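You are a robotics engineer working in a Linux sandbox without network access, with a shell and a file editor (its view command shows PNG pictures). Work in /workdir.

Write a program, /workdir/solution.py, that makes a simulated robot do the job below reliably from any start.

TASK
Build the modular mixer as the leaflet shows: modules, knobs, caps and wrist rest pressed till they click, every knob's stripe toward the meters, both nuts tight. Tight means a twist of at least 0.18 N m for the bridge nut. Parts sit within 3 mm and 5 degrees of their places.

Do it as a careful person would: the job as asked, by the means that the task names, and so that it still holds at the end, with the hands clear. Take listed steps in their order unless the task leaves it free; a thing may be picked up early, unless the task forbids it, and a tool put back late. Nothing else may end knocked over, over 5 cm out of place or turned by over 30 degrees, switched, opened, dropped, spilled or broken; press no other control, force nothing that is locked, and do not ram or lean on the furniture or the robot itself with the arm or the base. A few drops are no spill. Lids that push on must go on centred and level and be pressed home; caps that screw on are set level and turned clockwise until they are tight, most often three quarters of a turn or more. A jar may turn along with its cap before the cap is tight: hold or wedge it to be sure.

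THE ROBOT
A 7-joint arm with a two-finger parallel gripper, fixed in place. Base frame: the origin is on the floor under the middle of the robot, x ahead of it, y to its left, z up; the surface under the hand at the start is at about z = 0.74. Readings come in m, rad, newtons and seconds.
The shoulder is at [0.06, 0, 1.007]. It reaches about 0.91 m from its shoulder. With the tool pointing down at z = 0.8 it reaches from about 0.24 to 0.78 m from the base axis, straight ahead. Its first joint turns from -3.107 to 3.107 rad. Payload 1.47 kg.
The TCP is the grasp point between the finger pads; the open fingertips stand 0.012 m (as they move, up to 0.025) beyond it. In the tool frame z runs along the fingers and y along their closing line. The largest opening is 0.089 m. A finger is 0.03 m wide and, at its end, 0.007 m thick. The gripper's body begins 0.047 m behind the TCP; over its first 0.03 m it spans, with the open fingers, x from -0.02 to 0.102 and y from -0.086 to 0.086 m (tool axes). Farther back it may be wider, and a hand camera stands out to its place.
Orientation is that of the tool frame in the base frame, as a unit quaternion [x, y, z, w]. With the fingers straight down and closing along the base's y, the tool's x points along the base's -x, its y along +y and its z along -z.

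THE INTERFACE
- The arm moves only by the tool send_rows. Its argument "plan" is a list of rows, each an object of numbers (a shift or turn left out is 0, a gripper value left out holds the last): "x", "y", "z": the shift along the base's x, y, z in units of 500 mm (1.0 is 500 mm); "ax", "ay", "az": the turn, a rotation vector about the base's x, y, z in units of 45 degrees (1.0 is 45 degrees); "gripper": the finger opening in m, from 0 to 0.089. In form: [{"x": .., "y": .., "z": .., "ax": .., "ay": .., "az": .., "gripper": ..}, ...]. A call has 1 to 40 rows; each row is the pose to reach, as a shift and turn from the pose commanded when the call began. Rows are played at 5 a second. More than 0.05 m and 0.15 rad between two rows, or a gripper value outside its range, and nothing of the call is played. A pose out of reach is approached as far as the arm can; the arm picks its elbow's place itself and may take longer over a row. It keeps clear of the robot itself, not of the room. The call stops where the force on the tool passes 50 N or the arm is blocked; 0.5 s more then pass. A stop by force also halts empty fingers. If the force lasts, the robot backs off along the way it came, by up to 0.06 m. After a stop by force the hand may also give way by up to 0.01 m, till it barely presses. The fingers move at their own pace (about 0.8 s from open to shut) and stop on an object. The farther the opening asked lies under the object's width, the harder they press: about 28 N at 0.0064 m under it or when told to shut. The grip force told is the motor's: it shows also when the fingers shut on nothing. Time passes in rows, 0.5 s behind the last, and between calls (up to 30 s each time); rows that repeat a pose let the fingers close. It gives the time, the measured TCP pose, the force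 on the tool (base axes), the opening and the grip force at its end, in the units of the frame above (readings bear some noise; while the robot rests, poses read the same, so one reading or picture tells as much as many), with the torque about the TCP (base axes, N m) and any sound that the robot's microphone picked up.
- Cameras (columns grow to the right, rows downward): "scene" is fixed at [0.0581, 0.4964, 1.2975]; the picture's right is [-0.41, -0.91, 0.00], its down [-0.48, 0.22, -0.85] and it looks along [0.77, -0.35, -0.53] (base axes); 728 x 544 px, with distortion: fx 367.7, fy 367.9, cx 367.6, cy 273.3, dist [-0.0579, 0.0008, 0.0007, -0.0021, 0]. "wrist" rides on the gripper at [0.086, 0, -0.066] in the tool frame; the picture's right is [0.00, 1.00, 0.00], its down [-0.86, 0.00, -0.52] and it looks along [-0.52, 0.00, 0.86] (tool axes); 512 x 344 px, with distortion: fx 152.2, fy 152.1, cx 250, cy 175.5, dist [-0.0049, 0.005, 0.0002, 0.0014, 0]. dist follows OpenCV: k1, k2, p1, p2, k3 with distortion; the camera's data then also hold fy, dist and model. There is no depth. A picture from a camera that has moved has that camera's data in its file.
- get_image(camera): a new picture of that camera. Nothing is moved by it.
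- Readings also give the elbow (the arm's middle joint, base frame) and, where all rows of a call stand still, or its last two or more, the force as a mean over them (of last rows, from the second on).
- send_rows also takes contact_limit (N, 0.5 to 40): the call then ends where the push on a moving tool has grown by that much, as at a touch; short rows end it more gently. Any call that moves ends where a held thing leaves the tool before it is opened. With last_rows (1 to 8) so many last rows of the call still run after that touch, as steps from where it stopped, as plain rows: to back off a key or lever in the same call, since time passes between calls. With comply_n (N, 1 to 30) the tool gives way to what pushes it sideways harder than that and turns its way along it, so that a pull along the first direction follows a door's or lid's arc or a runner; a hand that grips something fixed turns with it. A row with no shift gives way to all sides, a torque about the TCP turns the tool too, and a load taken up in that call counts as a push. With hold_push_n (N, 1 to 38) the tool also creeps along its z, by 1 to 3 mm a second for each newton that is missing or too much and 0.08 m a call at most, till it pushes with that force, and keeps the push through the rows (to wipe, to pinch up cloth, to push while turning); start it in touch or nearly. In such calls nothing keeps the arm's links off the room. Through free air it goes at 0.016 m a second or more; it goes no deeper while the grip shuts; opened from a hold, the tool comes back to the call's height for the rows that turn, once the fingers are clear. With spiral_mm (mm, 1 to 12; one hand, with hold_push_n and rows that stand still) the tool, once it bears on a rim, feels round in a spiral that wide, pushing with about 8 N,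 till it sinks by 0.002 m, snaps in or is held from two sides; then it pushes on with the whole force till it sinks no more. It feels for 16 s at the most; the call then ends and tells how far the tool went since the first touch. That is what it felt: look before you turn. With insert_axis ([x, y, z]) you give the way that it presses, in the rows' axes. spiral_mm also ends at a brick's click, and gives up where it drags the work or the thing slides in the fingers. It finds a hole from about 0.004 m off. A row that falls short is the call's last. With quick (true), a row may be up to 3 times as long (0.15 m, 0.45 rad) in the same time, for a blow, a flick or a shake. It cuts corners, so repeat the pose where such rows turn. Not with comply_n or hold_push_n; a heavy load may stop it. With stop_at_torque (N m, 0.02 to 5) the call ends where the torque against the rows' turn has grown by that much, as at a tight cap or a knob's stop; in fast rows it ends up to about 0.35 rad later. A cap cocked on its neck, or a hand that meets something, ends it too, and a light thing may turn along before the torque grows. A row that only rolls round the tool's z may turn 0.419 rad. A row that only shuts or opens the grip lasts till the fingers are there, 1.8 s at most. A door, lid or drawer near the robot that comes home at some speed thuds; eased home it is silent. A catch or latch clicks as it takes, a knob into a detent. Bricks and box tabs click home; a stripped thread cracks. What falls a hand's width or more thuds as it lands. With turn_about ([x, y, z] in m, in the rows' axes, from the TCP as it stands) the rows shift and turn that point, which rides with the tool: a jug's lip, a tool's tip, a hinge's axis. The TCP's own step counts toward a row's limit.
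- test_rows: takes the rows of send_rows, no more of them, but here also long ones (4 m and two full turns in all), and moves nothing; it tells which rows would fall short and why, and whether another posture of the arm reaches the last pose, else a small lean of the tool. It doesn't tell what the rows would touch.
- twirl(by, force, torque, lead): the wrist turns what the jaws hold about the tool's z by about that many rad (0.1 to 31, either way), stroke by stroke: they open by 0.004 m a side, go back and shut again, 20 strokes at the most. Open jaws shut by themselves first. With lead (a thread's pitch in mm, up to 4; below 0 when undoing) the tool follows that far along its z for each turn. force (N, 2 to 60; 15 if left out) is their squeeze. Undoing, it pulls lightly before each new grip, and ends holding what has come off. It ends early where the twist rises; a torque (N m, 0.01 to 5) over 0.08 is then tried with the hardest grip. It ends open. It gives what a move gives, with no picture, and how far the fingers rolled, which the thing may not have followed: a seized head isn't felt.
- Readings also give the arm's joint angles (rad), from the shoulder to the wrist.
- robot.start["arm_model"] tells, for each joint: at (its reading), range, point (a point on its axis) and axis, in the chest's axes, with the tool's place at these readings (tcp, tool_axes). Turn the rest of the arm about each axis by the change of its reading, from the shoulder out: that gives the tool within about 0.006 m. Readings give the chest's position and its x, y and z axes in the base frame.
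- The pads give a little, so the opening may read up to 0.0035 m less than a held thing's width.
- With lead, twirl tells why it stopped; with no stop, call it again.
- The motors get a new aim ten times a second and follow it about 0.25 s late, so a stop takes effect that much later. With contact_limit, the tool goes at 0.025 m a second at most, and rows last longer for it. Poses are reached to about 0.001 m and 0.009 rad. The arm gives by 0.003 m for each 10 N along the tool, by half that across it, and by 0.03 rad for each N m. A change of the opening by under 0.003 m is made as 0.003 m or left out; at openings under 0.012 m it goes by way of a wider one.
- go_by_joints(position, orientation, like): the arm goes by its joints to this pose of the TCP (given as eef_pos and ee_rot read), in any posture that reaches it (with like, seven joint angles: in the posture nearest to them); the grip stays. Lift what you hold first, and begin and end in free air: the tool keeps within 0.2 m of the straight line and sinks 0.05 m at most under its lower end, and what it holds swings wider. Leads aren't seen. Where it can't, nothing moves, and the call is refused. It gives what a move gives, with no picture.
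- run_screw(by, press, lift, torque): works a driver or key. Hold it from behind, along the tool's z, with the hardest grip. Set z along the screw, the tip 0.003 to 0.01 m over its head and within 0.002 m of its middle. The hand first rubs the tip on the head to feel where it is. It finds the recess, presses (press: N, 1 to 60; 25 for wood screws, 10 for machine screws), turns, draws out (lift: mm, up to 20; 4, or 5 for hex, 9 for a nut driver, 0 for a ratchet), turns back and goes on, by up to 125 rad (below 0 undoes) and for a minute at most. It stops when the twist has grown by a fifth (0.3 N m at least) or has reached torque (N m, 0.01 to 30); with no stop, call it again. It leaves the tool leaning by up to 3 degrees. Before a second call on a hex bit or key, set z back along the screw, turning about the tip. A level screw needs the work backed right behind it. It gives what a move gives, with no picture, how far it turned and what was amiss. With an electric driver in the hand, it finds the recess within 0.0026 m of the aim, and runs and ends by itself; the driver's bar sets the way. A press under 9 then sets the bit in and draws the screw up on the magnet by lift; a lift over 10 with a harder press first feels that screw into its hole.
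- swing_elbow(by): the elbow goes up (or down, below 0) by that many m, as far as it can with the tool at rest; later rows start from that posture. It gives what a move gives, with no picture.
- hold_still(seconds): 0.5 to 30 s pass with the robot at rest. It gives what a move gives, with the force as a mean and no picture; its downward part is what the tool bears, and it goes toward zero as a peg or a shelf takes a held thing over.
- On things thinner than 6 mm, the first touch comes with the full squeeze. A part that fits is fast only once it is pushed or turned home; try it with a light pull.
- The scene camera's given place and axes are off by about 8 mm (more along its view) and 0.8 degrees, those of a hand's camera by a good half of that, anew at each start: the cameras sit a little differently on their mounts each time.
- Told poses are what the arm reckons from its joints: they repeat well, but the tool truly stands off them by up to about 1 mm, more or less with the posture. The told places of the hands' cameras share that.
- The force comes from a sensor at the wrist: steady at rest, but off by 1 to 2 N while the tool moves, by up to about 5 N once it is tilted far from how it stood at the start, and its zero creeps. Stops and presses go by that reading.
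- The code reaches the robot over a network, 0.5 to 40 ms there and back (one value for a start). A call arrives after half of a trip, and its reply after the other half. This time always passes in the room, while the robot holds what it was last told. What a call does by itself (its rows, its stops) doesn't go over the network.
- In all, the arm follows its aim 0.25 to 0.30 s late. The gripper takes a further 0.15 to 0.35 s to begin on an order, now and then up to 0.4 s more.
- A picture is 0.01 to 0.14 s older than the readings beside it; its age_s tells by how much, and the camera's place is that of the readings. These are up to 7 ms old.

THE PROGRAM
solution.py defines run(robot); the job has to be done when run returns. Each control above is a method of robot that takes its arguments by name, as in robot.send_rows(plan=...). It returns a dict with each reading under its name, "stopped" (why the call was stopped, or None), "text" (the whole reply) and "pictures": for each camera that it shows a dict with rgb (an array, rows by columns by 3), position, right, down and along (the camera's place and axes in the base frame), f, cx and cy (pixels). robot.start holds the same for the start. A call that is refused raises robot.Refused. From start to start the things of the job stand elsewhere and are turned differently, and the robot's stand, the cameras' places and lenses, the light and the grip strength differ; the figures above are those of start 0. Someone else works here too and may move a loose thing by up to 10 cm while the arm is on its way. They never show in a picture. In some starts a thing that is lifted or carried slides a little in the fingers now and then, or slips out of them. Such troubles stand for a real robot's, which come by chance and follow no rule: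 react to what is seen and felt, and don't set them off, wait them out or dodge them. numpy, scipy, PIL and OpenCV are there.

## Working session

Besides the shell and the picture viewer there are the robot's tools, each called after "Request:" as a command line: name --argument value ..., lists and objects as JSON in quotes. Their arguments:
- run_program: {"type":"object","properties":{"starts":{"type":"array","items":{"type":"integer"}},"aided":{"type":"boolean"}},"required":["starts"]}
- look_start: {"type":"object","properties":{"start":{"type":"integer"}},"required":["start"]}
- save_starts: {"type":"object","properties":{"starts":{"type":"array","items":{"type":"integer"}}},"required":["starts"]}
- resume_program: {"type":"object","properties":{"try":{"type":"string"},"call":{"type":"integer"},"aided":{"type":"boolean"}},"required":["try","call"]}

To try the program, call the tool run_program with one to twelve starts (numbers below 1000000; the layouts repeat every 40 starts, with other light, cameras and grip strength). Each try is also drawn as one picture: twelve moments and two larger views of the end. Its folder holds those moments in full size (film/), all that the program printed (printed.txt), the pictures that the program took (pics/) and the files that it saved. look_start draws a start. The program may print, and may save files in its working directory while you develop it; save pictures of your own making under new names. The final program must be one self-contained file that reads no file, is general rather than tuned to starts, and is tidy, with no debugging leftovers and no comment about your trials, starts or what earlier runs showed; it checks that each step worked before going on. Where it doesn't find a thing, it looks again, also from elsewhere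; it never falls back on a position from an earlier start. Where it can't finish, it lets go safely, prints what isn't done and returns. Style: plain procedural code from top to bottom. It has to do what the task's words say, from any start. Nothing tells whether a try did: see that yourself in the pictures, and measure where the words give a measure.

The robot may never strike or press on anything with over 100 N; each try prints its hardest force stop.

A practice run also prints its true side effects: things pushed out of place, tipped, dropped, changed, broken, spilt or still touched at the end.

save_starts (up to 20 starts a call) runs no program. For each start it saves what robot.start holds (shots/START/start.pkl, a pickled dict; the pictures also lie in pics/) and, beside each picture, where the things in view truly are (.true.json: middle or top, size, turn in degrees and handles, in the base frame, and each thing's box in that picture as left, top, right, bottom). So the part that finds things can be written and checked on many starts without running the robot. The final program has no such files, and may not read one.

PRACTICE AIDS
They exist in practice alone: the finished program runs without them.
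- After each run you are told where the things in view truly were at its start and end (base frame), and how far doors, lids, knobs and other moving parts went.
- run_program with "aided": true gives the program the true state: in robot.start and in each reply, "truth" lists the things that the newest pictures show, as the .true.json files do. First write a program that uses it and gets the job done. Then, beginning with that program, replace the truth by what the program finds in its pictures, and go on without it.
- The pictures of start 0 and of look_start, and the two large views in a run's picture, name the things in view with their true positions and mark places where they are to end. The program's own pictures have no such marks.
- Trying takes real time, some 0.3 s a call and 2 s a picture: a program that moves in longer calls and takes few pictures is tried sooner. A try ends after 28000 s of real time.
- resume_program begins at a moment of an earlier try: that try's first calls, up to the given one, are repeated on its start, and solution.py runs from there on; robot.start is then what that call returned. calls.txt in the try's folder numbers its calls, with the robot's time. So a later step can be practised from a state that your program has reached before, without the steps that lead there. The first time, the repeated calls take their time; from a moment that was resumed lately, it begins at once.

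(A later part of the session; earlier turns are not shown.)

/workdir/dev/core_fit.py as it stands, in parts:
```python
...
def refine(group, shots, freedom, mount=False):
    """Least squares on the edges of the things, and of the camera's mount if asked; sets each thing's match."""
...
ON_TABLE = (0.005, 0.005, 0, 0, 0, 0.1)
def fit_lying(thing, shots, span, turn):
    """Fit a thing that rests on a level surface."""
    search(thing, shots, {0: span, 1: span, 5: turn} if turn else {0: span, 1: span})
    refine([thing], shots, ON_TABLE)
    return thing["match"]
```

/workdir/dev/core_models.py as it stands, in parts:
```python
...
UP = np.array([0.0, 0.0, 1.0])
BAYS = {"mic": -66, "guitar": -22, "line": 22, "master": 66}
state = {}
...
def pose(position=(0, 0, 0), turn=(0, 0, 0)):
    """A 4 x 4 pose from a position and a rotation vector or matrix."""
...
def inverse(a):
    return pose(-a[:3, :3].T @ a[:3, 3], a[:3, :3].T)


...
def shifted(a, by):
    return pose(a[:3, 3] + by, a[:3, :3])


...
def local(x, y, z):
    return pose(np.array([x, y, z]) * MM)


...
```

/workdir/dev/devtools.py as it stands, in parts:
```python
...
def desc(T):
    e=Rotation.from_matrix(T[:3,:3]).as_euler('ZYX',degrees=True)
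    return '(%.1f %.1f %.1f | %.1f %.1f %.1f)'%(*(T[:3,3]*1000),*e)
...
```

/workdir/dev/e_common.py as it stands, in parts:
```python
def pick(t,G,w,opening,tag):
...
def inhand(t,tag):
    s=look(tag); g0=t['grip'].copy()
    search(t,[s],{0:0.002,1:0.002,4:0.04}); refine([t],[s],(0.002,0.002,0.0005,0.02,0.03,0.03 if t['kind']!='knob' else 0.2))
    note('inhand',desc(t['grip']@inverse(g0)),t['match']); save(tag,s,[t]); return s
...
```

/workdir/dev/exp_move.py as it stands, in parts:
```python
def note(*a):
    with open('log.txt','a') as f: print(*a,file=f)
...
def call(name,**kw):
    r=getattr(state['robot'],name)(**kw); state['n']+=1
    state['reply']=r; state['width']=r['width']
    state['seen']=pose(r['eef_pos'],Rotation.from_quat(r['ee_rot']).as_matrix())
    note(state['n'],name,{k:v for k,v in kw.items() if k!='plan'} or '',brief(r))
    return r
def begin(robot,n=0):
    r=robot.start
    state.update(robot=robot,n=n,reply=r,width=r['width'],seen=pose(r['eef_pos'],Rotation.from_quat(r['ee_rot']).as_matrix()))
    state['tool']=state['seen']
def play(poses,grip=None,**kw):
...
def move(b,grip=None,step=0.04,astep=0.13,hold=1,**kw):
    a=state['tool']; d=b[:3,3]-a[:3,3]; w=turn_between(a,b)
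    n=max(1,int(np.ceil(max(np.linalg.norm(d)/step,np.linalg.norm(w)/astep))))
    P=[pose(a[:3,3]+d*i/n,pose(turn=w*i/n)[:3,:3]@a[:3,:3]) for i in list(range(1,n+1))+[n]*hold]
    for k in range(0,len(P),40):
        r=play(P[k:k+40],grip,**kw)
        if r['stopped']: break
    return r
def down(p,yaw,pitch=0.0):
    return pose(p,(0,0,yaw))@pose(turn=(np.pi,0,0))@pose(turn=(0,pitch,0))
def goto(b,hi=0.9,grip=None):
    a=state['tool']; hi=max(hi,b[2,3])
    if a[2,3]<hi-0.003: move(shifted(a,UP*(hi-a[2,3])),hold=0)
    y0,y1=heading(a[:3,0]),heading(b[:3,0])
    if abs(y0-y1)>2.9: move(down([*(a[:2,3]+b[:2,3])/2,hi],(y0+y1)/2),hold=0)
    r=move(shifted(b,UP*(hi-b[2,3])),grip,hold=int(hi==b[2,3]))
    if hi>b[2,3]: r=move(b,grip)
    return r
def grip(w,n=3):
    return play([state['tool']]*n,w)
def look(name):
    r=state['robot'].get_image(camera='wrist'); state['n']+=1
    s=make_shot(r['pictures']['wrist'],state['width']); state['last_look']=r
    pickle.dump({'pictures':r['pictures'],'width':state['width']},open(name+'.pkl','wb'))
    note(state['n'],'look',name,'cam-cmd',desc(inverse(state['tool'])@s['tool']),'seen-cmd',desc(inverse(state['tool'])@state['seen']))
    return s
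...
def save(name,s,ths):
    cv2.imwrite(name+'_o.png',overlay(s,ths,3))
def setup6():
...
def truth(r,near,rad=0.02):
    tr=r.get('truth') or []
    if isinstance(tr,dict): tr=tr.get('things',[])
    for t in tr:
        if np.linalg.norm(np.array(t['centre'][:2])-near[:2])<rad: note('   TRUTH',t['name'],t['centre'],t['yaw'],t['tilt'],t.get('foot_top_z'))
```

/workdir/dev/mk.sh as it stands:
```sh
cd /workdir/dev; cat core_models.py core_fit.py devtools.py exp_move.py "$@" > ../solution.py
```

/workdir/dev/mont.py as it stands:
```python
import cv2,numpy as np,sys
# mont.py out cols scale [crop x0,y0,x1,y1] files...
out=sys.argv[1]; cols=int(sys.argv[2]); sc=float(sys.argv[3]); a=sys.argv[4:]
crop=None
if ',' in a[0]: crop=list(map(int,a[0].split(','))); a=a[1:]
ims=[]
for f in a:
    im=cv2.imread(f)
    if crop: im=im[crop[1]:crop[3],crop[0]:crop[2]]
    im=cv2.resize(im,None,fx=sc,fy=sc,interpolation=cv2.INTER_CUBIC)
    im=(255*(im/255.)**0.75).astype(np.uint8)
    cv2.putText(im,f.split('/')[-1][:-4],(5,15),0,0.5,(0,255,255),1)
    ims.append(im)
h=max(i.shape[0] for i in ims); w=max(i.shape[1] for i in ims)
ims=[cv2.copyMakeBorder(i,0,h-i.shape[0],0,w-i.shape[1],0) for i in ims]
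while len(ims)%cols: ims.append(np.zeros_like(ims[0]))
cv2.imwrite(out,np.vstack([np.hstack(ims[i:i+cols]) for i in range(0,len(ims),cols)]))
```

```bash
cd /workdir; sed -e "s/'stops so far: 1, the hardest at 50 N'//; s/the force on the tool changed by as much as was asked.*/TOUCH/" runs/009_start6/log.txt | cut -c1-220 | grep -v "^[0-9]* send_rows  t.*\[\]$" | grep -v " look "; python3 dev/mont.py v/t.png 3 1 480,300,1100,800 runs/009_start6/k0{b,c,f}_o.png runs/009_start6/k2{b,c,f}_o.png runs/009_start6/c0{b,c,f}_o.png
```

```text
fit k0 (479.6 -229.0 740.0 | 94.4 -0.0 -0.0) 0.8335483567813158
86 send_rows  t122.2 p[0.4786, -0.2283, 0.7991] F[-0.2, -0.3, 0.0] T[0.05, -0.02, 0.0] w0.0316 g0.1 ['mean force: [-0.02, -0.28, -0.19]', ]
88 send_rows  t125.5 p[0.4784, -0.2285, 0.7692] F[-0.1, 0.0, 0.1] T[0.01, 0.0, 0.0] w0.0187 g27.8 ['mean force: [-0.06, -0.08, 0.07]', ]
89 send_rows  t127.3 p[0.4786, -0.2283, 0.8192] F[0.0, -0.2, -0.1] T[0.04, 0.01, -0.01] w0.0187 g27.8 ['mean force: [-0.11, -0.08, 0.01]', ]
inhand (-1.4 0.0 0.2 | 2.8 2.2 -0.1) 0.885569274794174
inhand (-0.2 -0.1 0.1 | -0.9 0.2 -0.2) 0.9077733116603031
target (475.9 65.9 747.7 | -89.2 -0.0 0.0) 0.6835644062981107
   TRUTH push-on knob [0.536, 0.067, 0.821] -90.0 2 [0.811, 0.83]
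fit (536.4 66.5 810.8 | -88.7 -0.2 -0.4)
97 send_rows {'contact_limit': 3} t139.8 p[0.5371, 0.0647, 0.8235] F[-1.0, -1.6, -0.6] T[-0.04, 0.02, 0.0] w0.0187 g27.8 [, "stopped in row 11: TOUCH
above seat 8.063568748419181
98 send_rows {'hold_push_n': 8} t141.6 p[0.5376, 0.0646, 0.8161] F[-3.9, -3.6, 7.7] T[-0.1, 0.14, 0.0] w0.0187 g27.8 ['mean force: [-2.5, -2.87, 4.27]', ]
above seat 0.6636191910721623
99 send_rows {'hold_push_n': 14} t143.3 p[0.537, 0.0643, 0.8153] F[-7.5, -3.8, 14.3] T[-0.1, 0.23, 0.03] w0.0187 g27.9 ['mean force: [-7.01, -3.86, 13.06]', 'heard: snap', ]
above seat -0.1363963454802386
100 send_rows  t145.7 p[0.537, 0.0644, 0.8154] F[0.1, 0.1, 0.1] T[0.01, 0.02, -0.01] w0.0281 g0.1 ['mean force: [0.04, -0.21, 0.15]', ]
seated (1.1 0.2 0.0 | -1.1 -0.0 -0.0) 0.8936045929265063
   TRUTH push-on knob [0.537, 0.066, 0.795] -91.0 0 [0.786, 0.804]
seat (537.9 66.8 786.2 | -89.2 -0.0 0.0)
fit k1 (421.1 -221.8 740.0 | -120.9 -0.0 0.0) 0.9076438000151904
107 send_rows  t152.7 p[0.4208, -0.2208, 0.7996] F[0.2, -0.2, 0.0] T[0.04, 0.04, 0.01] w0.0319 g0.0 ['mean force: [0.15, -0.21, -0.17]', ]
109 send_rows  t156.2 p[0.4208, -0.2212, 0.7693] F[0.2, 0.1, 0.2] T[0.0, 0.02, 0.0] w0.0187 g27.6 ['mean force: [0.21, 0.04, 0.14]', ]
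110 send_rows  t157.9 p[0.4217, -0.2213, 0.8197] F[0.1, -0.1, 0.0] T[0.03, 0.02, 0.01] w0.0187 g28.0 ['mean force: [0.03, -0.1, 0.05]', ]
inhand (-0.5 0.2 0.3 | 1.1 1.4 0.4) 0.8655095380845639
inhand (-0.5 0.1 0.3 | 0.1 0.7 0.2) 0.8667170110605761
target (475.3 66.0 747.7 | -89.6 -0.0 0.0) 0.723122888994916
   TRUTH push-on knob [0.504, 0.067, 0.821] -74.0 1 [0.812, 0.83]
fit (504.4 66.9 811.2 | -74.5 -0.1 1.0)
117 send_rows {'contact_limit': 3} t169.2 p[0.5044, 0.0668, 0.8172] F[-0.1, -0.1, 0.8] T[0.0, 0.02, 0.01] w0.0187 g28.0 [, "stopped in row 19: TOUCH
above seat 1.498656629804973
118 send_rows {'hold_push_n': 8} t170.9 p[0.5049, 0.0668, 0.8167] F[-3.3, -0.9, 8.4] T[-0.02, 0.1, 0.0] w0.0187 g28.1 ['mean force: [-2.99, -0.76, 7.58]', ]
above seat 0.9986566298049171
119 send_rows {'hold_push_n': 14} t172.6 p[0.5043, 0.0666, 0.8158] F[-7.0, -1.4, 15.6] T[-0.02, 0.17, 0.0] w0.0187 g27.9 ['mean force: [-5.18, -1.23, 13.6]', 'heard: snap', ]
above seat 0.09802990725116256
120 send_rows  t174.6 p[0.5043, 0.0666, 0.8158] F[0.0, 0.1, 0.1] T[0.0, 0.01, 0.0] w0.0281 g0.2 ['mean force: [0.09, 0.04, 0.29]', ]
seated (0.4 1.0 0.7 | -0.3 -0.0 0.0) 0.9005104403422602
   TRUTH push-on knob [0.503, 0.066, 0.795] -74.0 0 [0.786, 0.804]
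seat (503.3 66.2 786.2 | -74.6 -0.0 0.0)
fit k2 (671.2 -96.8 740.0 | -9.6 -0.0 -0.0) 0.8678820580936167
127 send_rows  t181.7 p[0.6706, -0.0961, 0.799] F[-0.2, -0.1, 0.0] T[0.04, 0.0, -0.01] w0.0319 g0.1 ['mean force: [0.07, -0.1, -0.01]', ]
129 send_rows  t185.2 p[0.6709, -0.0961, 0.7696] F[0.2, 0.1, 0.7] T[0.02, 0.02, -0.01] w0.0187 g27.8 ['mean force: [0.13, 0.06, 0.51]', ]
130 send_rows  t186.9 p[0.6712, -0.0969, 0.8194] F[0.0, 0.1, 0.0] T[0.01, 0.02, -0.01] w0.0187 g28.1 ['mean force: [-0.06, 0.01, 0.16]', ]
inhand (-0.6 0.1 0.3 | 0.5 -0.3 -0.2) 0.8273388006004516
inhand (-0.6 1.0 0.0 | 0.5 -0.3 1.2) 0.651055416941798
target (474.6 -66.1 747.7 | -89.7 -0.0 -0.0) 0.48455276615030163
   TRUTH push-on knob [0.535, -0.067, 0.821] -111.0 0 [0.812, 0.83]
fit (536.3 -68.1 811.1 | -90.3 1.0 -0.1)
137 send_rows {'contact_limit': 3} t196.7 p[0.5382, -0.0658, 0.8191] F[2.0, 1.2, -1.0] T[0.02, -0.02, -0.01] w0.018 g28.0 [, "stopped in row 16: TOUCH
above seat 3.644928605626041
138 send_rows {'hold_push_n': 8} t198.4 p[0.5385, -0.0659, 0.8166] F[-0.3, 1.8, 7.5] T[0.03, 0.06, 0.0] w0.018 g27.8 ['mean force: [-0.48, 2.03, 6.54]', ]
above seat 1.1374599117531803
139 send_rows {'hold_push_n': 14} t200.2 p[0.5385, -0.0655, 0.8153] F[-4.9, 2.9, 14.3] T[0.13, 0.19, -0.02] w0.018 g27.8 ['mean force: [-3.94, 2.69, 13.17]', 'heard: snap', ]
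above seat -0.16391780260482935
140 send_rows  t202.2 p[0.5385, -0.0656, 0.8154] F[0.1, 0.0, 0.2] T[0.02, 0.03, 0.0] w0.0281 g0.1 ['mean force: [0.37, 0.16, 0.27]', ]
seated (-1.4 0.9 -0.4 | -20.0 0.0 0.0) 0.8432808280938664
   TRUTH push-on knob [0.537, -0.066, 0.795] -111.0 0 [0.786, 0.804]
seat (536.6 -67.3 786.2 | -89.7 -0.0 -0.0)
fit c0 (625.8 -229.7 740.0 | -45.7 0.0 0.0) 0.7793960321123888
147 send_rows  t209.0 p[0.6245, -0.2299, 0.799] F[0.1, 0.1, 0.2] T[0.0, 0.03, 0.0] w0.03 g0.0 ['mean force: [0.21, 0.08, 0.01]', ]
149 send_rows  t212.5 p[0.6248, -0.23, 0.7691] F[0.2, 0.1, 0.3] T[-0.01, 0.05, 0.01] w0.0161 g27.7 ['mean force: [0.21, 0.08, 0.27]', ]
150 send_rows  t214.2 p[0.6247, -0.2299, 0.819] F[0.2, 0.1, 0.2] T[-0.02, 0.05, 0.01] w0.0161 g27.6 ['mean force: [0.09, 0.18, 0.29]', ]
inhand (-0.4 0.3 0.5 | -0.0 0.9 0.1) 0.7113994226549473
inhand (-0.2 -0.3 0.1 | 1.0 0.9 0.5) 0.832335975621418
target (476.4 65.8 747.7 | -89.7 -0.0 0.0) 0.7709186164260617
   TRUTH fader cap [0.416, 0.065, 0.819] -90.0 1 [0.811, 0.827]
fit (417.0 65.6 810.1 | -90.3 0.7 1.0)
157 send_rows {'contact_limit': 3} t224.5 p[0.4182, 0.0665, 0.8159] F[-0.1, -0.1, 0.8] T[0.0, 0.02, -0.01] w0.0161 g28.0 [, "stopped in row 19: TOUCH
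above seat 0.6945708896669567
158 send_rows {'hold_push_n': 8} t226.2 p[0.4179, 0.0662, 0.8144] F[-2.5, -0.6, 6.0] T[0.02, 0.01, 0.0] w0.0161 g28.0 ['mean force: [-3.05, -0.91, 7.01]', 'heard: snap', ]
above seat -0.8071101135612713
159 send_rows  t228.4 p[0.4179, 0.0662, 0.8144] F[0.2, 0.2, 0.3] T[-0.01, 0.05, 0.0] w0.0281 g0.1 ['mean force: [0.14, 0.15, 0.44]', ]
seated (-0.1 -1.0 -1.4 | -0.3 0.0 0.0) 0.882475081638182
   TRUTH fader cap [0.417, 0.066, 0.793] -89.0 0 [0.785, 0.801]
seat (418.4 65.5 785.7 | -89.7 -0.0 0.0)
fit c1 (334.7 -188.3 740.0 | -46.9 0.0 0.0) 0.7753149698781944
166 send_rows  t235.2 p[0.3332, -0.1885, 0.7992] F[0.1, 0.2, 0.5] T[-0.02, 0.03, -0.01] w0.03 g0.1 ['mean force: [0.32, 0.08, 0.28]', ]
168 send_rows  t238.7 p[0.3335, -0.1882, 0.7694] F[0.2, 0.2, 0.5] T[-0.01, 0.06, 0.0] w0.0161 g28.1 ['mean force: [0.24, 0.22, 0.47]', ]
169 send_rows  t240.5 p[0.3338, -0.1889, 0.8193] F[0.1, 0.2, 0.4] T[-0.01, 0.03, 0.0] w0.0161 g27.9 ['mean force: [-0.14, 0.25, 0.5]', ]
inhand (-0.1 -0.8 0.4 | 0.1 1.2 -0.2) 0.853011294740883
inhand (-0.4 0.8 0.3 | 0.3 0.3 0.7) 0.8424937418581974
target (474.8 -66.1 747.7 | -89.8 -0.0 -0.0) 0.7254564207209973
   TRUTH fader cap [0.416, -0.069, 0.819] -90.0 2 [0.811, 0.828]
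fit (416.2 -68.5 810.6 | -89.9 0.8 0.0)
176 send_rows {'contact_limit': 3} t250.3 p[0.4172, -0.0664, 0.8217] F[1.3, 0.7, -0.4] T[-0.01, -0.03, -0.02] w0.0161 g28.0 [, "stopped in row 13: TOUCH
above seat 6.423078861065412
177 send_rows {'hold_push_n': 8} t252.0 p[0.4172, -0.0664, 0.8154] F[0.3, 1.7, 6.7] T[0.03, -0.02, -0.01] w0.0161 g28.2 ['mean force: [0.73, 2.03, 3.88]', ]
above seat 0.12221908632170653
178 send_rows {'hold_push_n': 14} t253.8 p[0.4174, -0.0659, 0.8145] F[-2.1, 3.7, 14.3] T[0.11, -0.02, -0.02] w0.0161 g28.2 ['mean force: [-1.93, 3.18, 13.18]', 'heard: snap', ]
above seat -0.7784018378214075
179 send_rows  t255.7 p[0.4174, -0.066, 0.8145] F[0.0, 0.1, 0.6] T[-0.02, 0.0, 0.0] w0.0281 g0.0 ['mean force: [0.0, 0.27, 0.67]', ]
seated (-1.0 0.5 -1.1 | -1.0 -0.0 -0.0) 0.8947907058030031
   TRUTH fader cap [0.417, -0.066, 0.793] -89.0 0 [0.785, 0.801]
seat (416.9 -67.4 785.7 | -89.8 -0.0 -0.0)
```

View /workdir/v/t.png

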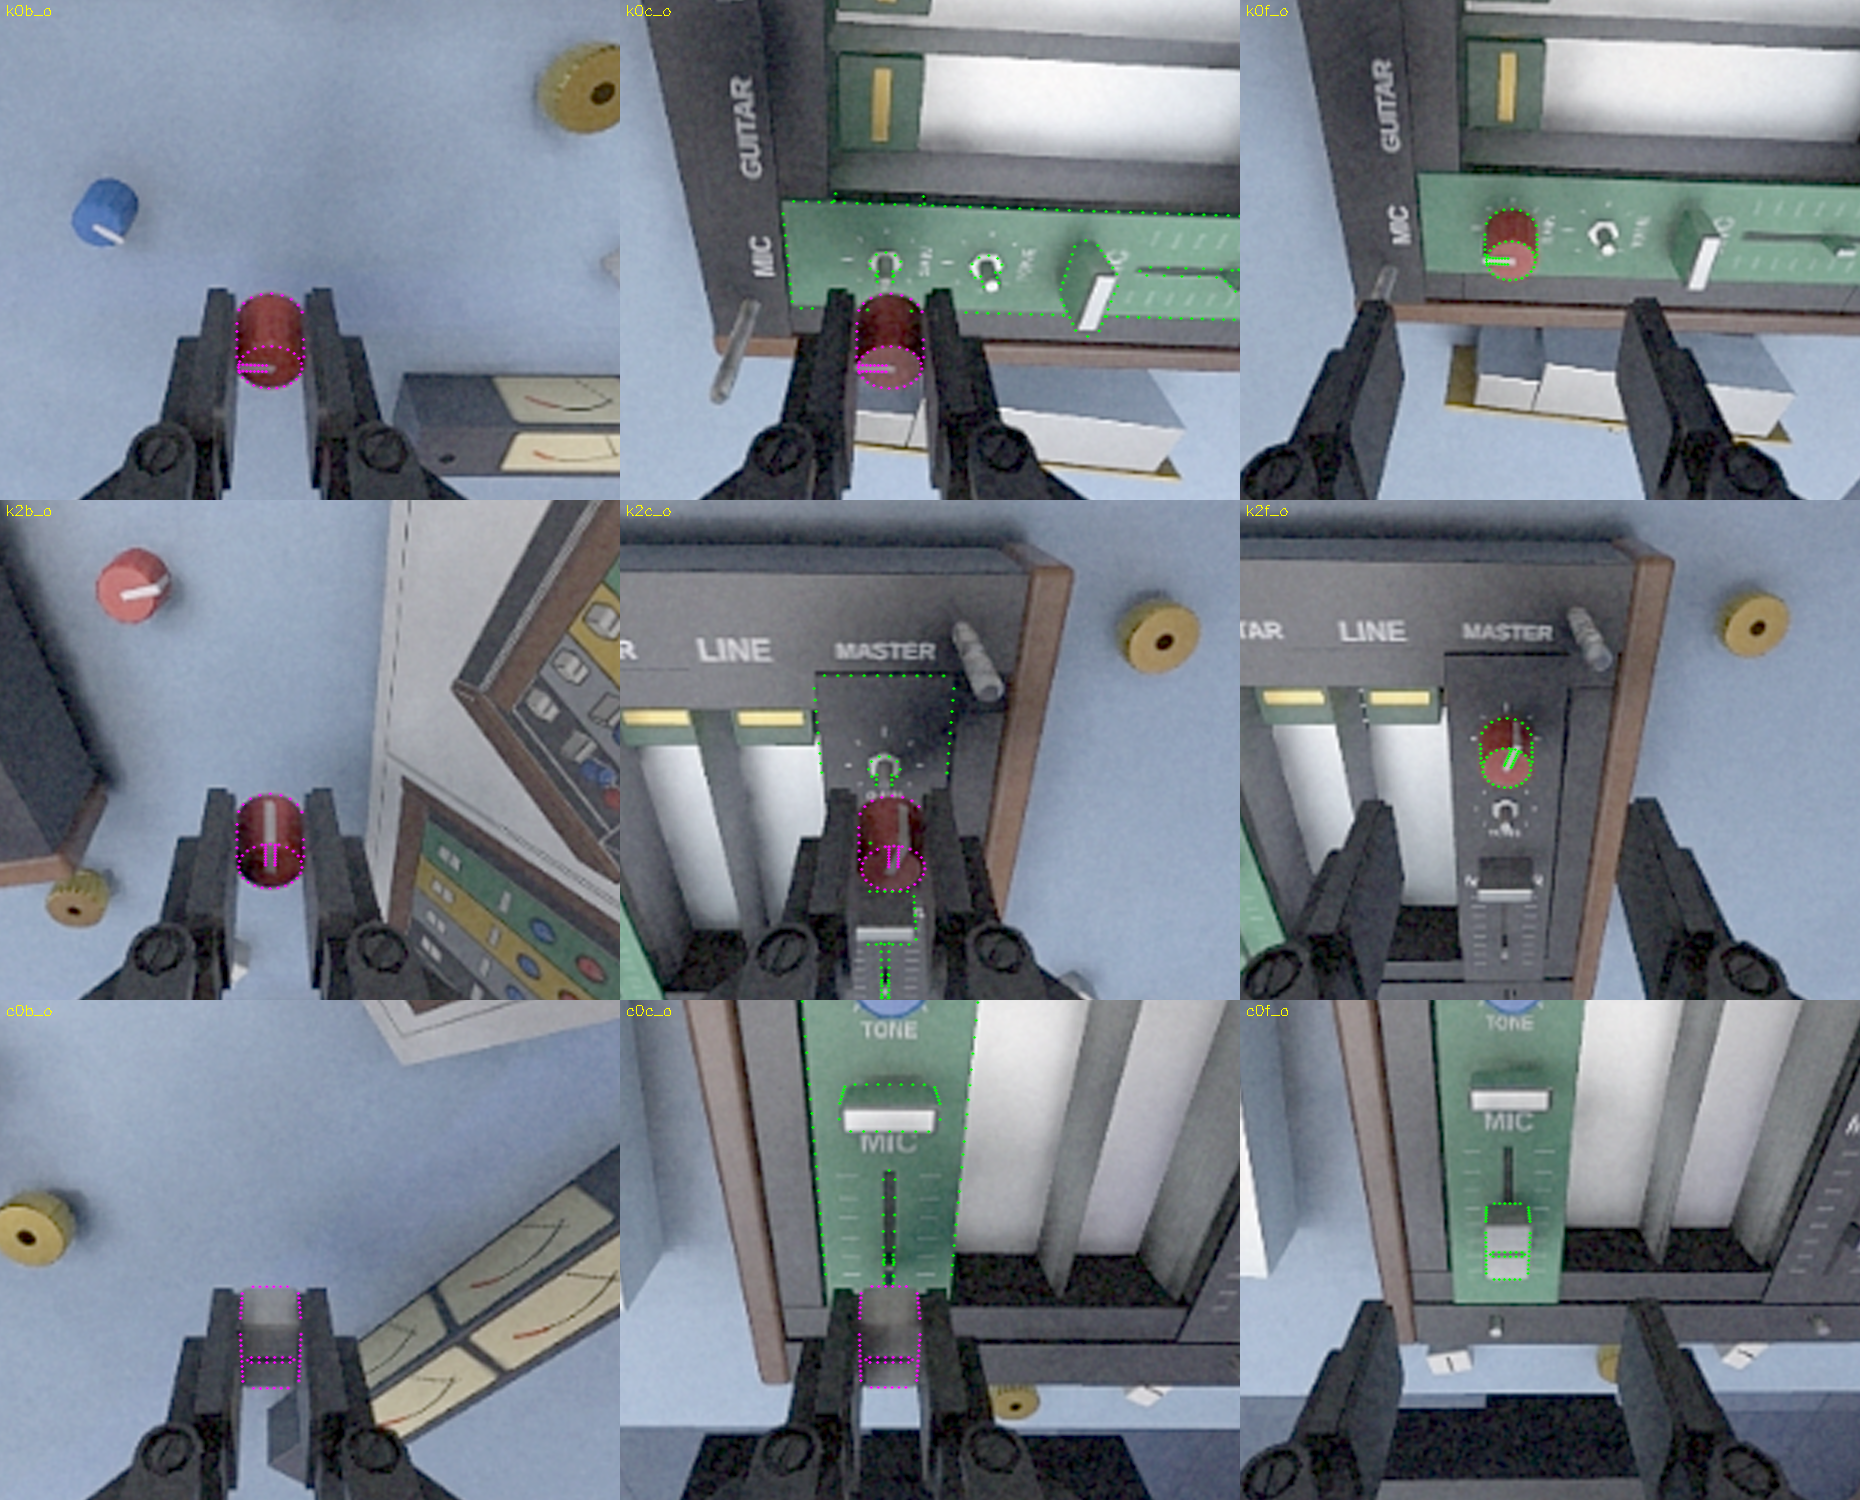

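```bash
cd /workdir/dev; tail -2 ../runs/009_start6/calls.txt
cat > e4.py <<'EOF'
def put(t,seat,tag,target,hover,free,forces=(8,14,20,26),opening=0.028,release=True):
    goto(shifted(seat(),UP*hover)@inverse(t['grip']),0.92)
    s=inhand(t,tag+'c'); refine([target],[s],ON_TABLE); note('target',desc(target['pose']),target['match']); save(tag+'c',s,[t,target])
    truth(state['last_look'],t['pose'][:3,3]); note('fit',desc(t['pose']))
    state['tool']=s['tool']
    move(shifted(seat(),UP*free)@inverse(t['grip']),step=0.01)
    s=inhand(t,tag+'d'); save(tag+'d',s,[t,target]);truth(state['last_look'],t['pose'][:3,3])
    r=move(shifted(seat(),-UP*0.002)@inverse(t['grip']),step=0.002,contact_limit=3)
    note('above seat',(state['seen']@t['grip']-seat())[2,3]*1000)
    for f in forces:
        r=play([state['tool']]*8,hold_push_n=f)
        note('above seat',(state['seen']@t['grip']-seat())[2,3]*1000)
        if 'heard' in r['text']: break
    if not release: return
    grip(opening); del t['grip']; t['pose']=seat()
    move(shifted(state['tool'],UP*0.05),0.06); s=look(tag+'f'); refine([t],[s],(0.002,0.002,0.002,0,0,0.2)); note('seated',desc(inverse(seat())@t['pose']),t['match']); save(tag+'f',s,[t])
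    truth(state['last_look'],t['pose'][:3,3]); note('seat',desc(seat()))
def run(robot):
    begin(robot,181); W=setup6(); fr=W['frame']
    for n in ('mic','master'): W[n]['pose']=fr['pose']@local(BAYS[n],-3,7.7)
    for n,m,y,a in (('k0','mic',62,0),('k1','mic',28,16),('k2','master',62,-21),('c0','mic',-58,0),('c1','master',-58,0)):
        W[n]['pose']=W[m]['pose']@local(0,y,38.3)@pose(turn=(0,0,np.radians(a)))
    t=W['k2']
    goto(down(t['pose'][:3,3]+UP*0.06,-0.2),0.88,0.03); s=look('t0'); fit_lying(t,[s],0.002,0.1); state['tool']=s['tool']
    move(down(t['pose'][:3,3]+UP*0.029,-0.2),step=0.01); grip(0.0,4)
    for i in range(4):
        move(state['tool']@pose(turn=(0,0,-0.08)),astep=0.03,hold=3)
    s=look('t1'); truth(state['last_look'],t['pose'][:3,3]); save('t1',s,[t])
    grip(0.03); move(shifted(state['tool'],UP*0.04)); s=look('t2'); truth(state['last_look'],t['pose'][:3,3]); save('t2',s,[t])
    t=W['bridge']
    pick(t,down([0,0,0.012],np.pi),0.035,0.055,'br')
    put(t,lambda: fr['pose']@local(0,103.2,45),'br',fr,0.055,0.044,forces=(6,12),opening=0.044)
    t=W['rest']
    pick(t,down([0,0,0.004],0),0.028,0.045,'re')
    put(t,lambda: fr['pose']@local(0,-107,45),'re',fr,0.025,0.012,opening=0.038)
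    t=W['n1']
    pick(t,down([0,0,0.006],0),0.024,0.04,'n1')
    put(t,lambda: fr['pose']@local(87.5,106.7,75),'n1',fr,0.03,0.014,forces=(5,),release=False)
    for i in range(3):
        r=call('twirl',by=12,force=15,torque=0.25,lead=1.0); note(r['text'][-600:])
        state['tool']=state['seen']; s=look('n1t%d'%i); save('n1t%d'%i,s,[fr])
    move(shifted(state['tool'],UP*0.05),0.06); s=look('n1f'); save('n1f',s,[fr])
EOF
sh mk.sh e_common.py e4.py
```

```text
180 256.9 s send_rows
181 256.9 s get_image
```

Request:
resume_program --try "009_start6" --call 181 --aided true

```text
start 6: the program ran to its end; ended at 502 s after 84 calls; force stops 0; side effects: none; picture: runs/010_start6/film.png
truly, at the start (base frame, m): mixer frame middle [0.478, 0.0, 0.783], turned -90.0 degrees; meter bridge middle [0.653, -0.315, 0.755], turned -177.0 degrees; microphone module middle [0.565, 0.341, 0.768], turned -95.0 degrees; guitar module middle [0.472, 0.183, 0.761], turned -98.0 degrees; line module middle [0.511, 0.452, 0.761], turned -101.0 degrees; master module middle [0.505, 0.26, 0.768], turned -90.0 degrees; push-on knob middle [0.479, -0.229, 0.749], turned 91.0 degrees; push-on knob middle [0.451, -0.356, 0.749], turned -68.0 degrees; push-on knob middle [0.67, -0.097, 0.749], turned -10.0 degrees; push-on knob middle [0.641, -0.035, 0.749], turned -89.0 degrees; push-on knob middle [0.359, -0.486, 0.749], turned -151.0 degrees; push-on knob middle [0.29, -0.245, 0.749], turned 137.0 degrees; push-on knob middle [0.429, -0.542, 0.749], turned 90.0 degrees; push-on knob middle [0.42, -0.221, 0.749], turned -121.0 degrees; fader cap middle [0.625, -0.23, 0.748], turned -44.0 degrees; fader cap middle [0.334, -0.189, 0.748], turned -47.0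 degrees
truly, at the end (base frame, m): mixer frame middle [0.478, 0.0, 0.783], turned -90.0 degrees; meter bridge middle [0.645, -0.229, 0.757], turned 175.0 degrees; microphone module middle [0.475, 0.066, 0.776], turned -90.0 degrees; guitar module middle [0.472, 0.183, 0.761], turned -98.0 degrees; line module middle [0.511, 0.452, 0.761], turned -101.0 degrees; master module middle [0.475, -0.066, 0.776], turned -90.0 degrees; push-on knob middle [0.537, 0.066, 0.795], turned -91.0 degrees; push-on knob middle [0.451, -0.356, 0.749], turned -68.0 degrees; push-on knob middle [0.537, -0.066, 0.795], turned -90.0 degrees; push-on knob middle [0.641, -0.035, 0.749], turned -89.0 degrees; push-on knob middle [0.359, -0.486, 0.749], turned -151.0 degrees; push-on knob middle [0.29, -0.245, 0.749], turned 137.0 degrees; push-on knob middle [0.429, -0.542, 0.749], turned 90.0 degrees; push-on knob middle [0.503, 0.066, 0.795], turned -73.0 degrees; fader cap middle [0.417, 0.066, 0.793], turned -89.0 degrees; fader cap middle [0.417, -0.066, 0.793], turned -89.0 degrees
```

```bash
cd /workdir; cat > dev/lg.sh <<'EOF'
sed -e "s/'stops so far: [0-9]*, the hardest at [0-9]* N'//; s/the force on the tool changed by as much as was asked.*/TOUCH/; s/'mean force: [^']*'//; s/the commanded pose is now the measured one//; s/send_rows//" /workdir/runs/$1*/log.txt | cut -c1-${2:-200} | grep -v " look "
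EOF
sh dev/lg.sh 010 260
```

```text
182   t254.7 p[0.4158, -0.0667, 0.88] F[0.0, 0.3, 0.3] T[-0.03, 0.01, -0.01] w0.06 g0.1 []
183   t256.2 p[0.537, -0.0663, 0.8803] F[0.1, 0.1, 0.5] T[-0.01, 0.02, 0.0] w0.03 g0.2 []
184   t257.1 p[0.5367, -0.0665, 0.8464] F[-0.1, 0.3, 0.3] T[-0.04, 0.01, 0.0] w0.03 g0.1 []
186   t258.7 p[0.5373, -0.0657, 0.8153] F[0.0, 0.3, 0.3] T[-0.03, 0.02, -0.01] w0.03 g0.0 []
187   t260.7 p[0.5372, -0.0657, 0.8153] F[-0.2, -0.3, 0.3] T[-0.03, 0.03, -0.03] w0.0184 g28.1 [, ]
188   t262.4 p[0.5377, -0.0657, 0.8153] F[0.3, -0.1, 0.2] T[-0.05, 0.01, -0.28] w0.0187 g28.0 [, ]
189   t264.1 p[0.5377, -0.0657, 0.8152] F[0.1, 0.3, 0.1] T[0.01, 0.03, -0.25] w0.0187 g27.8 [, ]
190   t265.9 p[0.5378, -0.0656, 0.8152] F[0.1, 0.5, 0.1] T[-0.02, 0.02, -0.21] w0.0187 g28.1 [, ]
191   t267.6 p[0.5378, -0.0655, 0.8152] F[0.0, 0.5, 0.2] T[-0.02, 0.0, -0.16] w0.0187 g27.8 [, ]
   TRUTH push-on knob [0.537, -0.066, 0.795] -89.0 0 [0.786, 0.804]
193   t269.3 p[0.5378, -0.0655, 0.8152] F[0.0, 0.2, 0.2] T[0.0, 0.0, 0.0] w0.03 g0.0 [, ]
194   t270.4 p[0.5376, -0.066, 0.8561] F[0.0, 0.1, 0.1] T[0.0, 0.02, -0.01] w0.03 g0.0 []
   TRUTH push-on knob [0.537, -0.066, 0.795] -90.0 0 [0.786, 0.804]
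196   t271.4 p[0.5374, -0.0656, 0.9002] F[0.1, 0.3, 0.1] T[-0.01, 0.02, -0.01] w0.03 g0.1 []
197   t273.5 p[0.6521, -0.3143, 0.8993] F[0.0, 0.0, -0.2] T[0.01, 0.03, 0.01] w0.0701 g0.1 []
198   t274.7 p[0.6533, -0.3148, 0.8266] F[0.1, 0.3, 0.1] T[-0.03, 0.02, 0.0] w0.0701 g0.1 []
fit bridge (653.8 -314.9 740.0 | -176.6 0.0 -0.0) 0.8268178641946878
200   t276.1 p[0.6529, -0.3151, 0.8067] F[0.1, 0.3, 0.2] T[-0.01, 0.01, 0.0] w0.0548 g0.0 [, ]
201   t277.7 p[0.6523, -0.3151, 0.777] F[0.0, 0.2, 0.3] T[0.0, 0.02, -0.01] w0.0548 g0.1 []
202   t279.4 p[0.653, -0.3145, 0.7773] F[-0.9, 1.6, 7.0] T[0.18, 0.42, -0.08] w0.036 g28.1 [, ]
203   t281.2 p[0.6526, -0.3154, 0.8263] F[-0.1, 0.4, -2.3] T[-0.03, 0.0, -0.01] w0.036 g27.6 [, ]
inhand (0.1 0.2 0.9 | -0.1 -0.2 0.4) 0.8468557375259592
205   t282.4 p[0.6526, -0.3146, 0.9212] F[0.1, -0.1, -0.5] T[0.04, 0.01, 0.01] w0.0343 g1.5 ['heard: thud', ]
206   t283.1 p[0.6506, -0.3083, 0.9206] F[0.2, 0.0, -0.1] T[0.02, 0.03, 0.0] w0.0 g22.5 [, 'stopped in row 1: the held thing left the tool; ']
207   t286.2 p[0.5809, -0.0, 0.877] F[0.2, 0.2, 0.3] T[0.0, 0.03, 0.0] w0.0 g22.4 []
inhand (-1.2 -0.8 0.1 | 0.2 0.5 -0.2) 0.30532484389882997
target (478.2 -0.4 740.0 | -89.9 -0.0 0.0) 0.899011152212077
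fit (581.3 -1.4 839.4 | -90.3 0.5 0.2)
209   t287.5 p[0.5809, 0.0012, 0.8668] F[0.0, 0.2, 0.3] T[-0.01, 0.01, 0.0] w0.0 g22.9 []
inhand (0.6 -1.0 -0.0 | 0.3 0.2 -0.1) 0.36607605919437036
211  {'contact_limit': 3} t293.4 p[0.5821, 0.0011, 0.821] F[0.1, 0.2, 0.2] T[-0.01, 0.03, -0.01] w0.0 g22.9 []
above seat -1.2894260926405998
212  {'hold_push_n': 6} t295.5 p[0.5819, 0.0003, 0.8096] F[-2.4, 0.6, 6.3] T[0.03, 0.13, 0.05] w0.0 g22.4 [, ]
above seat -12.687557176091824
213  {'hold_push_n': 12} t297.7 p[0.582, 0.0003, 0.8095] F[-5.5, 0.5, 12.0] T[0.12, 0.2, 0.06] w0.0 g22.4 [, ]
above seat -12.79152293579111
214   t299.8 p[0.5822, 0.0004, 0.8096] F[0.2, 0.2, 0.3] T[-0.01, 0.03, -0.01] w0.0439 g0.2 [, ]
215   t301.0 p[0.582, 0.0004, 0.8538] F[0.1, 0.3, 0.2] T[-0.02, 0.02, -0.02] w0.06 g0.0 []
seated (0.1 -0.7 -0.7 | -0.3 0.0 0.0) 0.2860289142009584
seat (581.4 -0.3 785.0 | -89.9 -0.0 0.0)
217   t302.0 p[0.5819, 0.0005, 0.8935] F[0.2, 0.4, 0.1] T[-0.04, 0.05, -0.02] w0.06 g0.0 []
218   t304.9 p[0.4691, 0.2215, 0.8945] F[0.1, 0.0, 0.2] T[0.02, 0.02, 0.01] w0.06 g0.0 []
219   t307.9 p[0.3562, 0.4418, 0.8937] F[0.3, 0.2, 0.1] T[-0.01, 0.03, -0.01] w0.0701 g0.0 []
220   t309.2 p[0.3563, 0.4421, 0.8128] F[0.1, 0.3, 0.3] T[-0.01, 0.04, -0.01] w0.0701 g0.0 []
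fit rest (356.0 443.1 740.0 | -80.5 -0.0 0.0) 0.8524625321881579
222   t310.7 p[0.3547, 0.4431, 0.7997] F[0.1, 0.3, 0.5] T[-0.04, 0.01, -0.01] w0.0449 g0.1 [, ]
223   t312.2 p[0.3551, 0.4433, 0.769] F[0.2, 0.3, 0.3] T[-0.02, 0.02, 0.0] w0.0449 g0.1 []
224   t314.2 p[0.3551, 0.4433, 0.7692] F[0.2, 0.3, 0.4] T[-0.01, 0.02, 0.0] w0.03 g27.6 [, ]
225   t315.9 p[0.3549, 0.4431, 0.8189] F[0.3, 0.3, -0.7] T[-0.03, 0.05, 0.0] w0.03 g27.3 [, ]
inhand (-1.0 -0.6 -1.6 | 0.2 2.9 0.1) 0.7067405200055045
227   t317.1 p[0.3543, 0.4424, 0.9199] F[0.1, 0.4, -0.7] T[-0.04, 0.03, -0.02] w0.03 g28.8 []
228   t320.1 p[0.3693, -0.0021, 0.9205] F[-0.1, 0.3, -0.2] T[-0.02, 0.03, -0.01] w0.03 g27.7 []
229   t321.4 p[0.3696, -0.0017, 0.8377] F[0.2, 0.1, -0.4] T[-0.01, 0.05, 0.0] w0.03 g28.1 []
inhand (0.1 0.3 -0.8 | 0.1 -1.2 -0.1) 0.6793795802943916
target (477.3 -0.4 740.0 | -89.8 -0.0 -0.0) 0.7709660908108796
fit (370.7 -0.3 810.9 | -89.9 1.2 -0.0)
231   t322.9 p[0.3694, -0.0017, 0.8246] F[0.3, 0.8, 1.0] T[-0.11, 0.02, 0.0] w0.03 g27.9 []
inhand (-0.3 -0.1 -1.0 | -0.1 0.5 -0.1) 0.6765360616253997
233  {'contact_limit': 3} t324.1 p[0.3694, -0.0017, 0.8242] F[-0.1, -0.1, 0.5] T[-0.1, 0.03, -0.01] w0.03 g27.9 [, "stopped in row 2: TOUCH
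above seat 13.954656468756266
234  {'hold_push_n': 8} t326.2 p[0.3703, -0.001, 0.8227] F[-2.0, 0.7, 9.2] T[-0.32, 0.09, -0.16] w0.03 g28.1 [, ]
above seat 12.455833941947713
235  {'hold_push_n': 14} t328.3 p[0.3704, -0.001, 0.8226] F[-3.5, 0.6, 12.5] T[-0.24, 0.14, -0.12] w0.03 g28.0 [, ]
above seat 12.358348668929263
236  {'hold_push_n': 20} t330.5 p[0.3705, -0.0011, 0.8226] F[-6.9, 0.7, 20.1] T[-0.11, 0.23, -0.14] w0.03 g28.0 [, ]
above seat 12.358348668929263
237  {'hold_push_n': 26} t332.6 p[0.3706, -0.0011, 0.8225] F[-9.3, 0.6, 25.4] T[-0.01, 0.28, -0.07] w0.03 g27.7 [, ]
above seat 12.25906775989083
238   t334.8 p[0.3707, -0.0011, 0.8225] F[0.1, 0.2, 0.1] T[-0.01, 0.02, 0.0] w0.0384 g0.1 [, ]
239   t335.9 p[0.369, -0.0007, 0.8619] F[0.0, 0.1, 0.2] T[0.01, 0.01, -0.02] w0.0604 g0.0 []
seated (0.3 -0.1 6.9 | 0.1 0.0 0.0) 0.8203367654340233
seat (370.3 -0.6 785.0 | -89.8 -0.0 -0.0)
241   t336.8 p[0.3689, -0.0009, 0.8895] F[0.1, 0.2, 0.3] T[-0.01, 0.02, -0.01] w0.0604 g0.2 []
242   t340.0 p[0.5685, -0.1645, 0.8893] F[0.1, 0.3, 0.4] T[-0.03, 0.03, -0.01] w0.0703 g0.1 []
243   t341.2 p[0.5689, -0.1645, 0.8098] F[0.2, 0.4, 0.7] T[-0.05, 0.04, 0.0] w0.0703 g0.0 []
fit n1 (571.3 -165.2 740.0 | -0.0 0.0 0.0) 0.823108338722087
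245   t342.6 p[0.5701, -0.1657, 0.8011] F[-0.1, 0.1, 0.4] T[0.0, 0.01, 0.0] w0.0404 g0.0 [, ]
246   t344.2 p[0.5707, -0.1656, 0.7717] F[0.1, 0.3, 0.5] T[-0.04, 0.03, 0.0] w0.0404 g0.0 []
247   t346.1 p[0.5706, -0.1655, 0.7717] F[0.0, 0.4, 0.4] T[-0.02, 0.02, 0.0] w0.026 g28.0 [, ]
248   t347.9 p[0.5707, -0.1654, 0.8216] F[0.1, 0.2, -0.2] T[-0.01, 0.04, -0.02] w0.026 g27.9 [, ]
inhand (0.4 0.0 0.2 | -0.0 0.0 -0.0) 0.8536470822482731
250   t349.1 p[0.5702, -0.1654, 0.9205] F[-0.3, 0.4, -0.8] T[-0.03, -0.01, 0.0] w0.026 g27.8 []
251   t352.2 p[0.5827, -0.0875, 0.921] F[0.1, -0.1, -0.1] T[0.04, 0.03, -0.01] w0.026 g27.8 []
252   t353.4 p[0.5837, -0.0876, 0.8764] F[0.2, 0.1, -0.1] T[0.0, 0.05, 0.0] w0.026 g27.9 []
inhand (-0.1 -0.1 0.1 | 0.0 -0.2 -0.1) 0.8897823814620268
target (478.3 -0.7 740.0 | -89.9 -0.0 -0.0) 0.7217371013586916
fit (584.6 -87.9 844.7 | -89.8 0.2 0.2)
254   t354.7 p[0.5842, -0.0878, 0.8606] F[0.1, 0.1, -0.3] T[0.01, 0.03, -0.01] w0.026 g27.5 []
inhand (0.0 -0.0 0.1 | -0.0 -0.3 -0.1) 0.8969544686111904
256  {'contact_limit': 3} t356.5 p[0.584, -0.088, 0.853] F[-0.2, 0.2, 0.6] T[0.0, 0.03, -0.01] w0.026 g27.7 [, "stopped in row 6: TOUCH
above seat 6.852006647331765
257  {'hold_push_n': 5} t358.7 p[0.5841, -0.088, 0.853] F[-1.8, 0.7, 4.6] T[0.01, 0.09, -0.01] w0.026 g28.1 [, ]
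above seat 6.852006647331765
258 twirl {'by': 12, 'force': 15, 'torque': 0.25, 'lead': 1.0} t407.9 p[0.584, -0.0882, 0.851] F[0.2, 0.4, 0.1] T[-0.05, 0.05, -0.01] w0.0389 g0.0 [, , 'fingers rolled: 12.008', 'strokes: 6']
time_s: 407.9
eef_pos: [0.584, -0.0882, 0.851]
ee_rot: [0.876, -0.483, 0.005, 0.005]
wrist_force: [0.2, 0.4, 0.1]
mean force: [0.26, 0.55, 0.08]
ft_torque: [-0.05, 0.05, -0.01]
width: 0.0389
finger_force: 0.0
joint angles: [0.241, 0.367, -0.436, 1.958, 0.185, 0.85, 0.716]
elbow: [0.2109, 0.0141, 1.263]
chest position: [0.0, 0.0, 1.0071]
chest axes: [[1.0, 0.0, 0.0], [0.0, 1.0, 0.0], [0.0, 0.0, 1.0]]
stops so far: 1, the hardest at 50 N
fingers rolled: 12.008
strokes: 6
260 twirl {'by': 12, 'force': 15, 'torque': 0.25, 'lead': 1.0} t458.6 p[0.584, -0.0884, 0.8494] F[0.4, 0.4, 0.2] T[-0.05, 0.08, 0.0] w0.0389 g0.1 [, , 'fingers rolled: 12.008', 'strokes: 6']
time_s: 458.6
eef_pos: [0.584, -0.0884, 0.8494]
ee_rot: [0.976, -0.219, 0.01, 0.001]
wrist_force: [0.4, 0.4, 0.2]
mean force: [0.44, 0.42, 0.09]
ft_torque: [-0.05, 0.08, 0.0]
width: 0.0389
finger_force: 0.1
joint angles: [0.03, 0.335, -0.209, 1.977, 0.089, 0.815, 0.215]
elbow: [0.2049, -0.007, 1.2669]
chest position: [0.0, 0.0, 1.0071]
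chest axes: [[1.0, 0.0, 0.0], [0.0, 1.0, 0.0], [0.0, 0.0, 1.0]]
stops so far: 1, the hardest at 50 N
fingers rolled: 12.008
strokes: 6
262 twirl {'by': 12, 'force': 15, 'torque': 0.25, 'lead': 1.0} t500.8 p[0.5833, -0.0881, 0.8475] F[0.2, 0.4, 0.1] T[-0.04, 0.04, 0.0] w0.0396 g0.1 [, , 'fingers rolled: 12.008', 'strokes: 5']
time_s: 500.8
eef_pos: [0.5833, -0.0881, 0.8475]
ee_rot: [-0.059, 0.998, -0.007, 0.009]
wrist_force: [0.2, 0.4, 0.1]
mean force: [0.27, 0.5, 0.12]
ft_torque: [-0.04, 0.04, 0.0]
width: 0.0396
finger_force: 0.1
joint angles: [0.492, 0.426, -0.712, 1.972, 0.356, 0.848, 2.615]
elbow: [0.2149, 0.0439, 1.257]
chest position: [0.0, 0.0, 1.0071]
chest axes: [[1.0, 0.0, 0.0], [0.0, 1.0, 0.0], [0.0, 0.0, 1.0]]
stops so far: 1, the hardest at 50 N
fingers rolled: 12.008
strokes: 5
264   t502.1 p[0.5832, -0.0884, 0.8974] F[0.2, 0.5, 0.2] T[-0.07, 0.04, 0.0] w0.0595 g0.1 []
```

View /workdir/runs/010_start6/film.png

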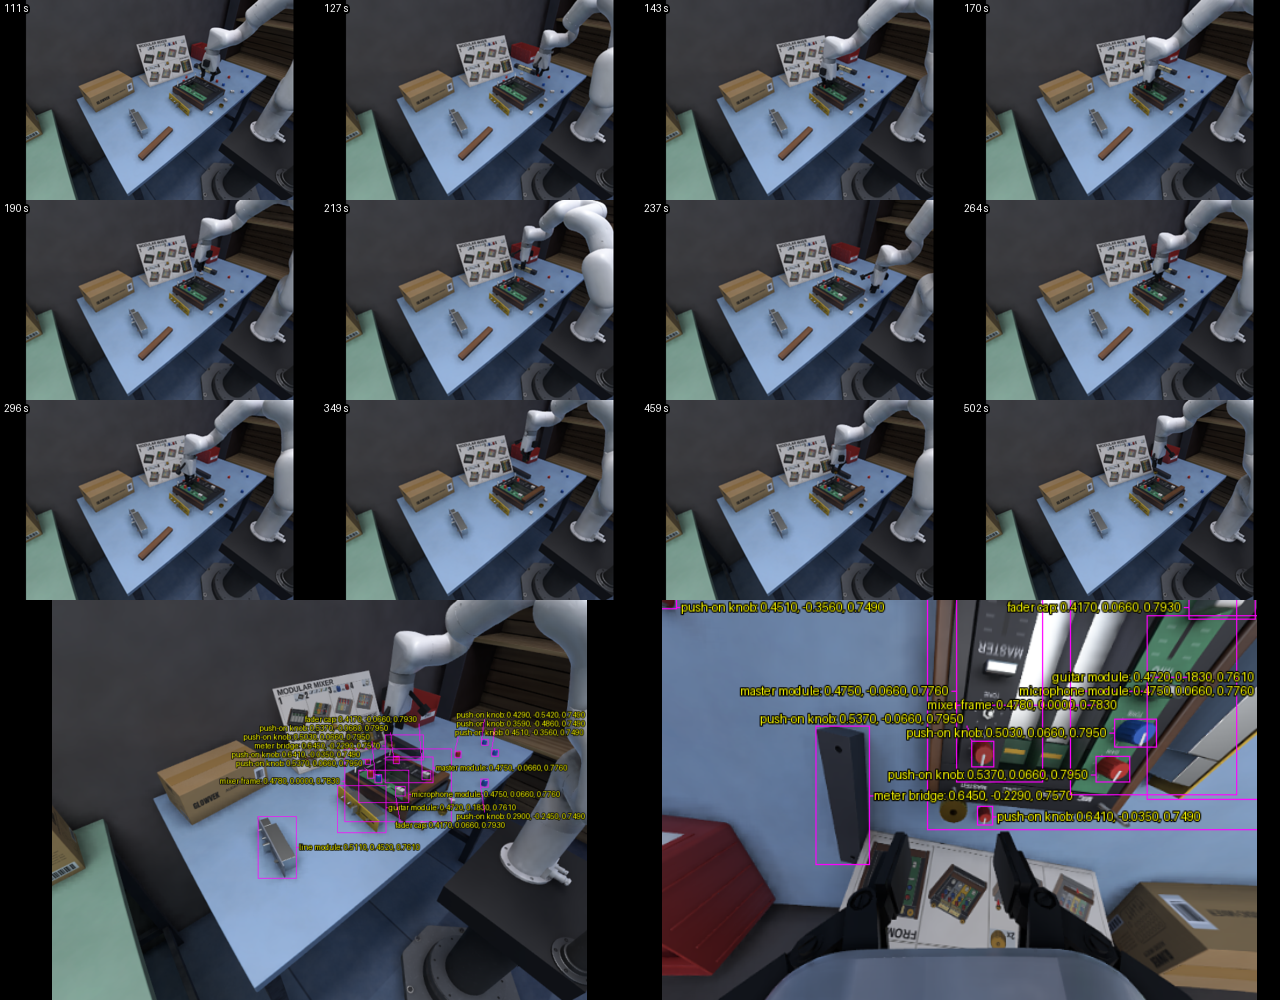

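```bash
cd /workdir; python3 dev/mont.py v/t.png 3 0.62 300,0,1300,900 runs/010_start6/re{a,b,c,d,f}_o.png runs/010_start6/br{a,b,c}_o.png runs/010_start6/n1{a,c,d}_o.png runs/010_start6/n1t2_o.png
```

```text
(no output)
```

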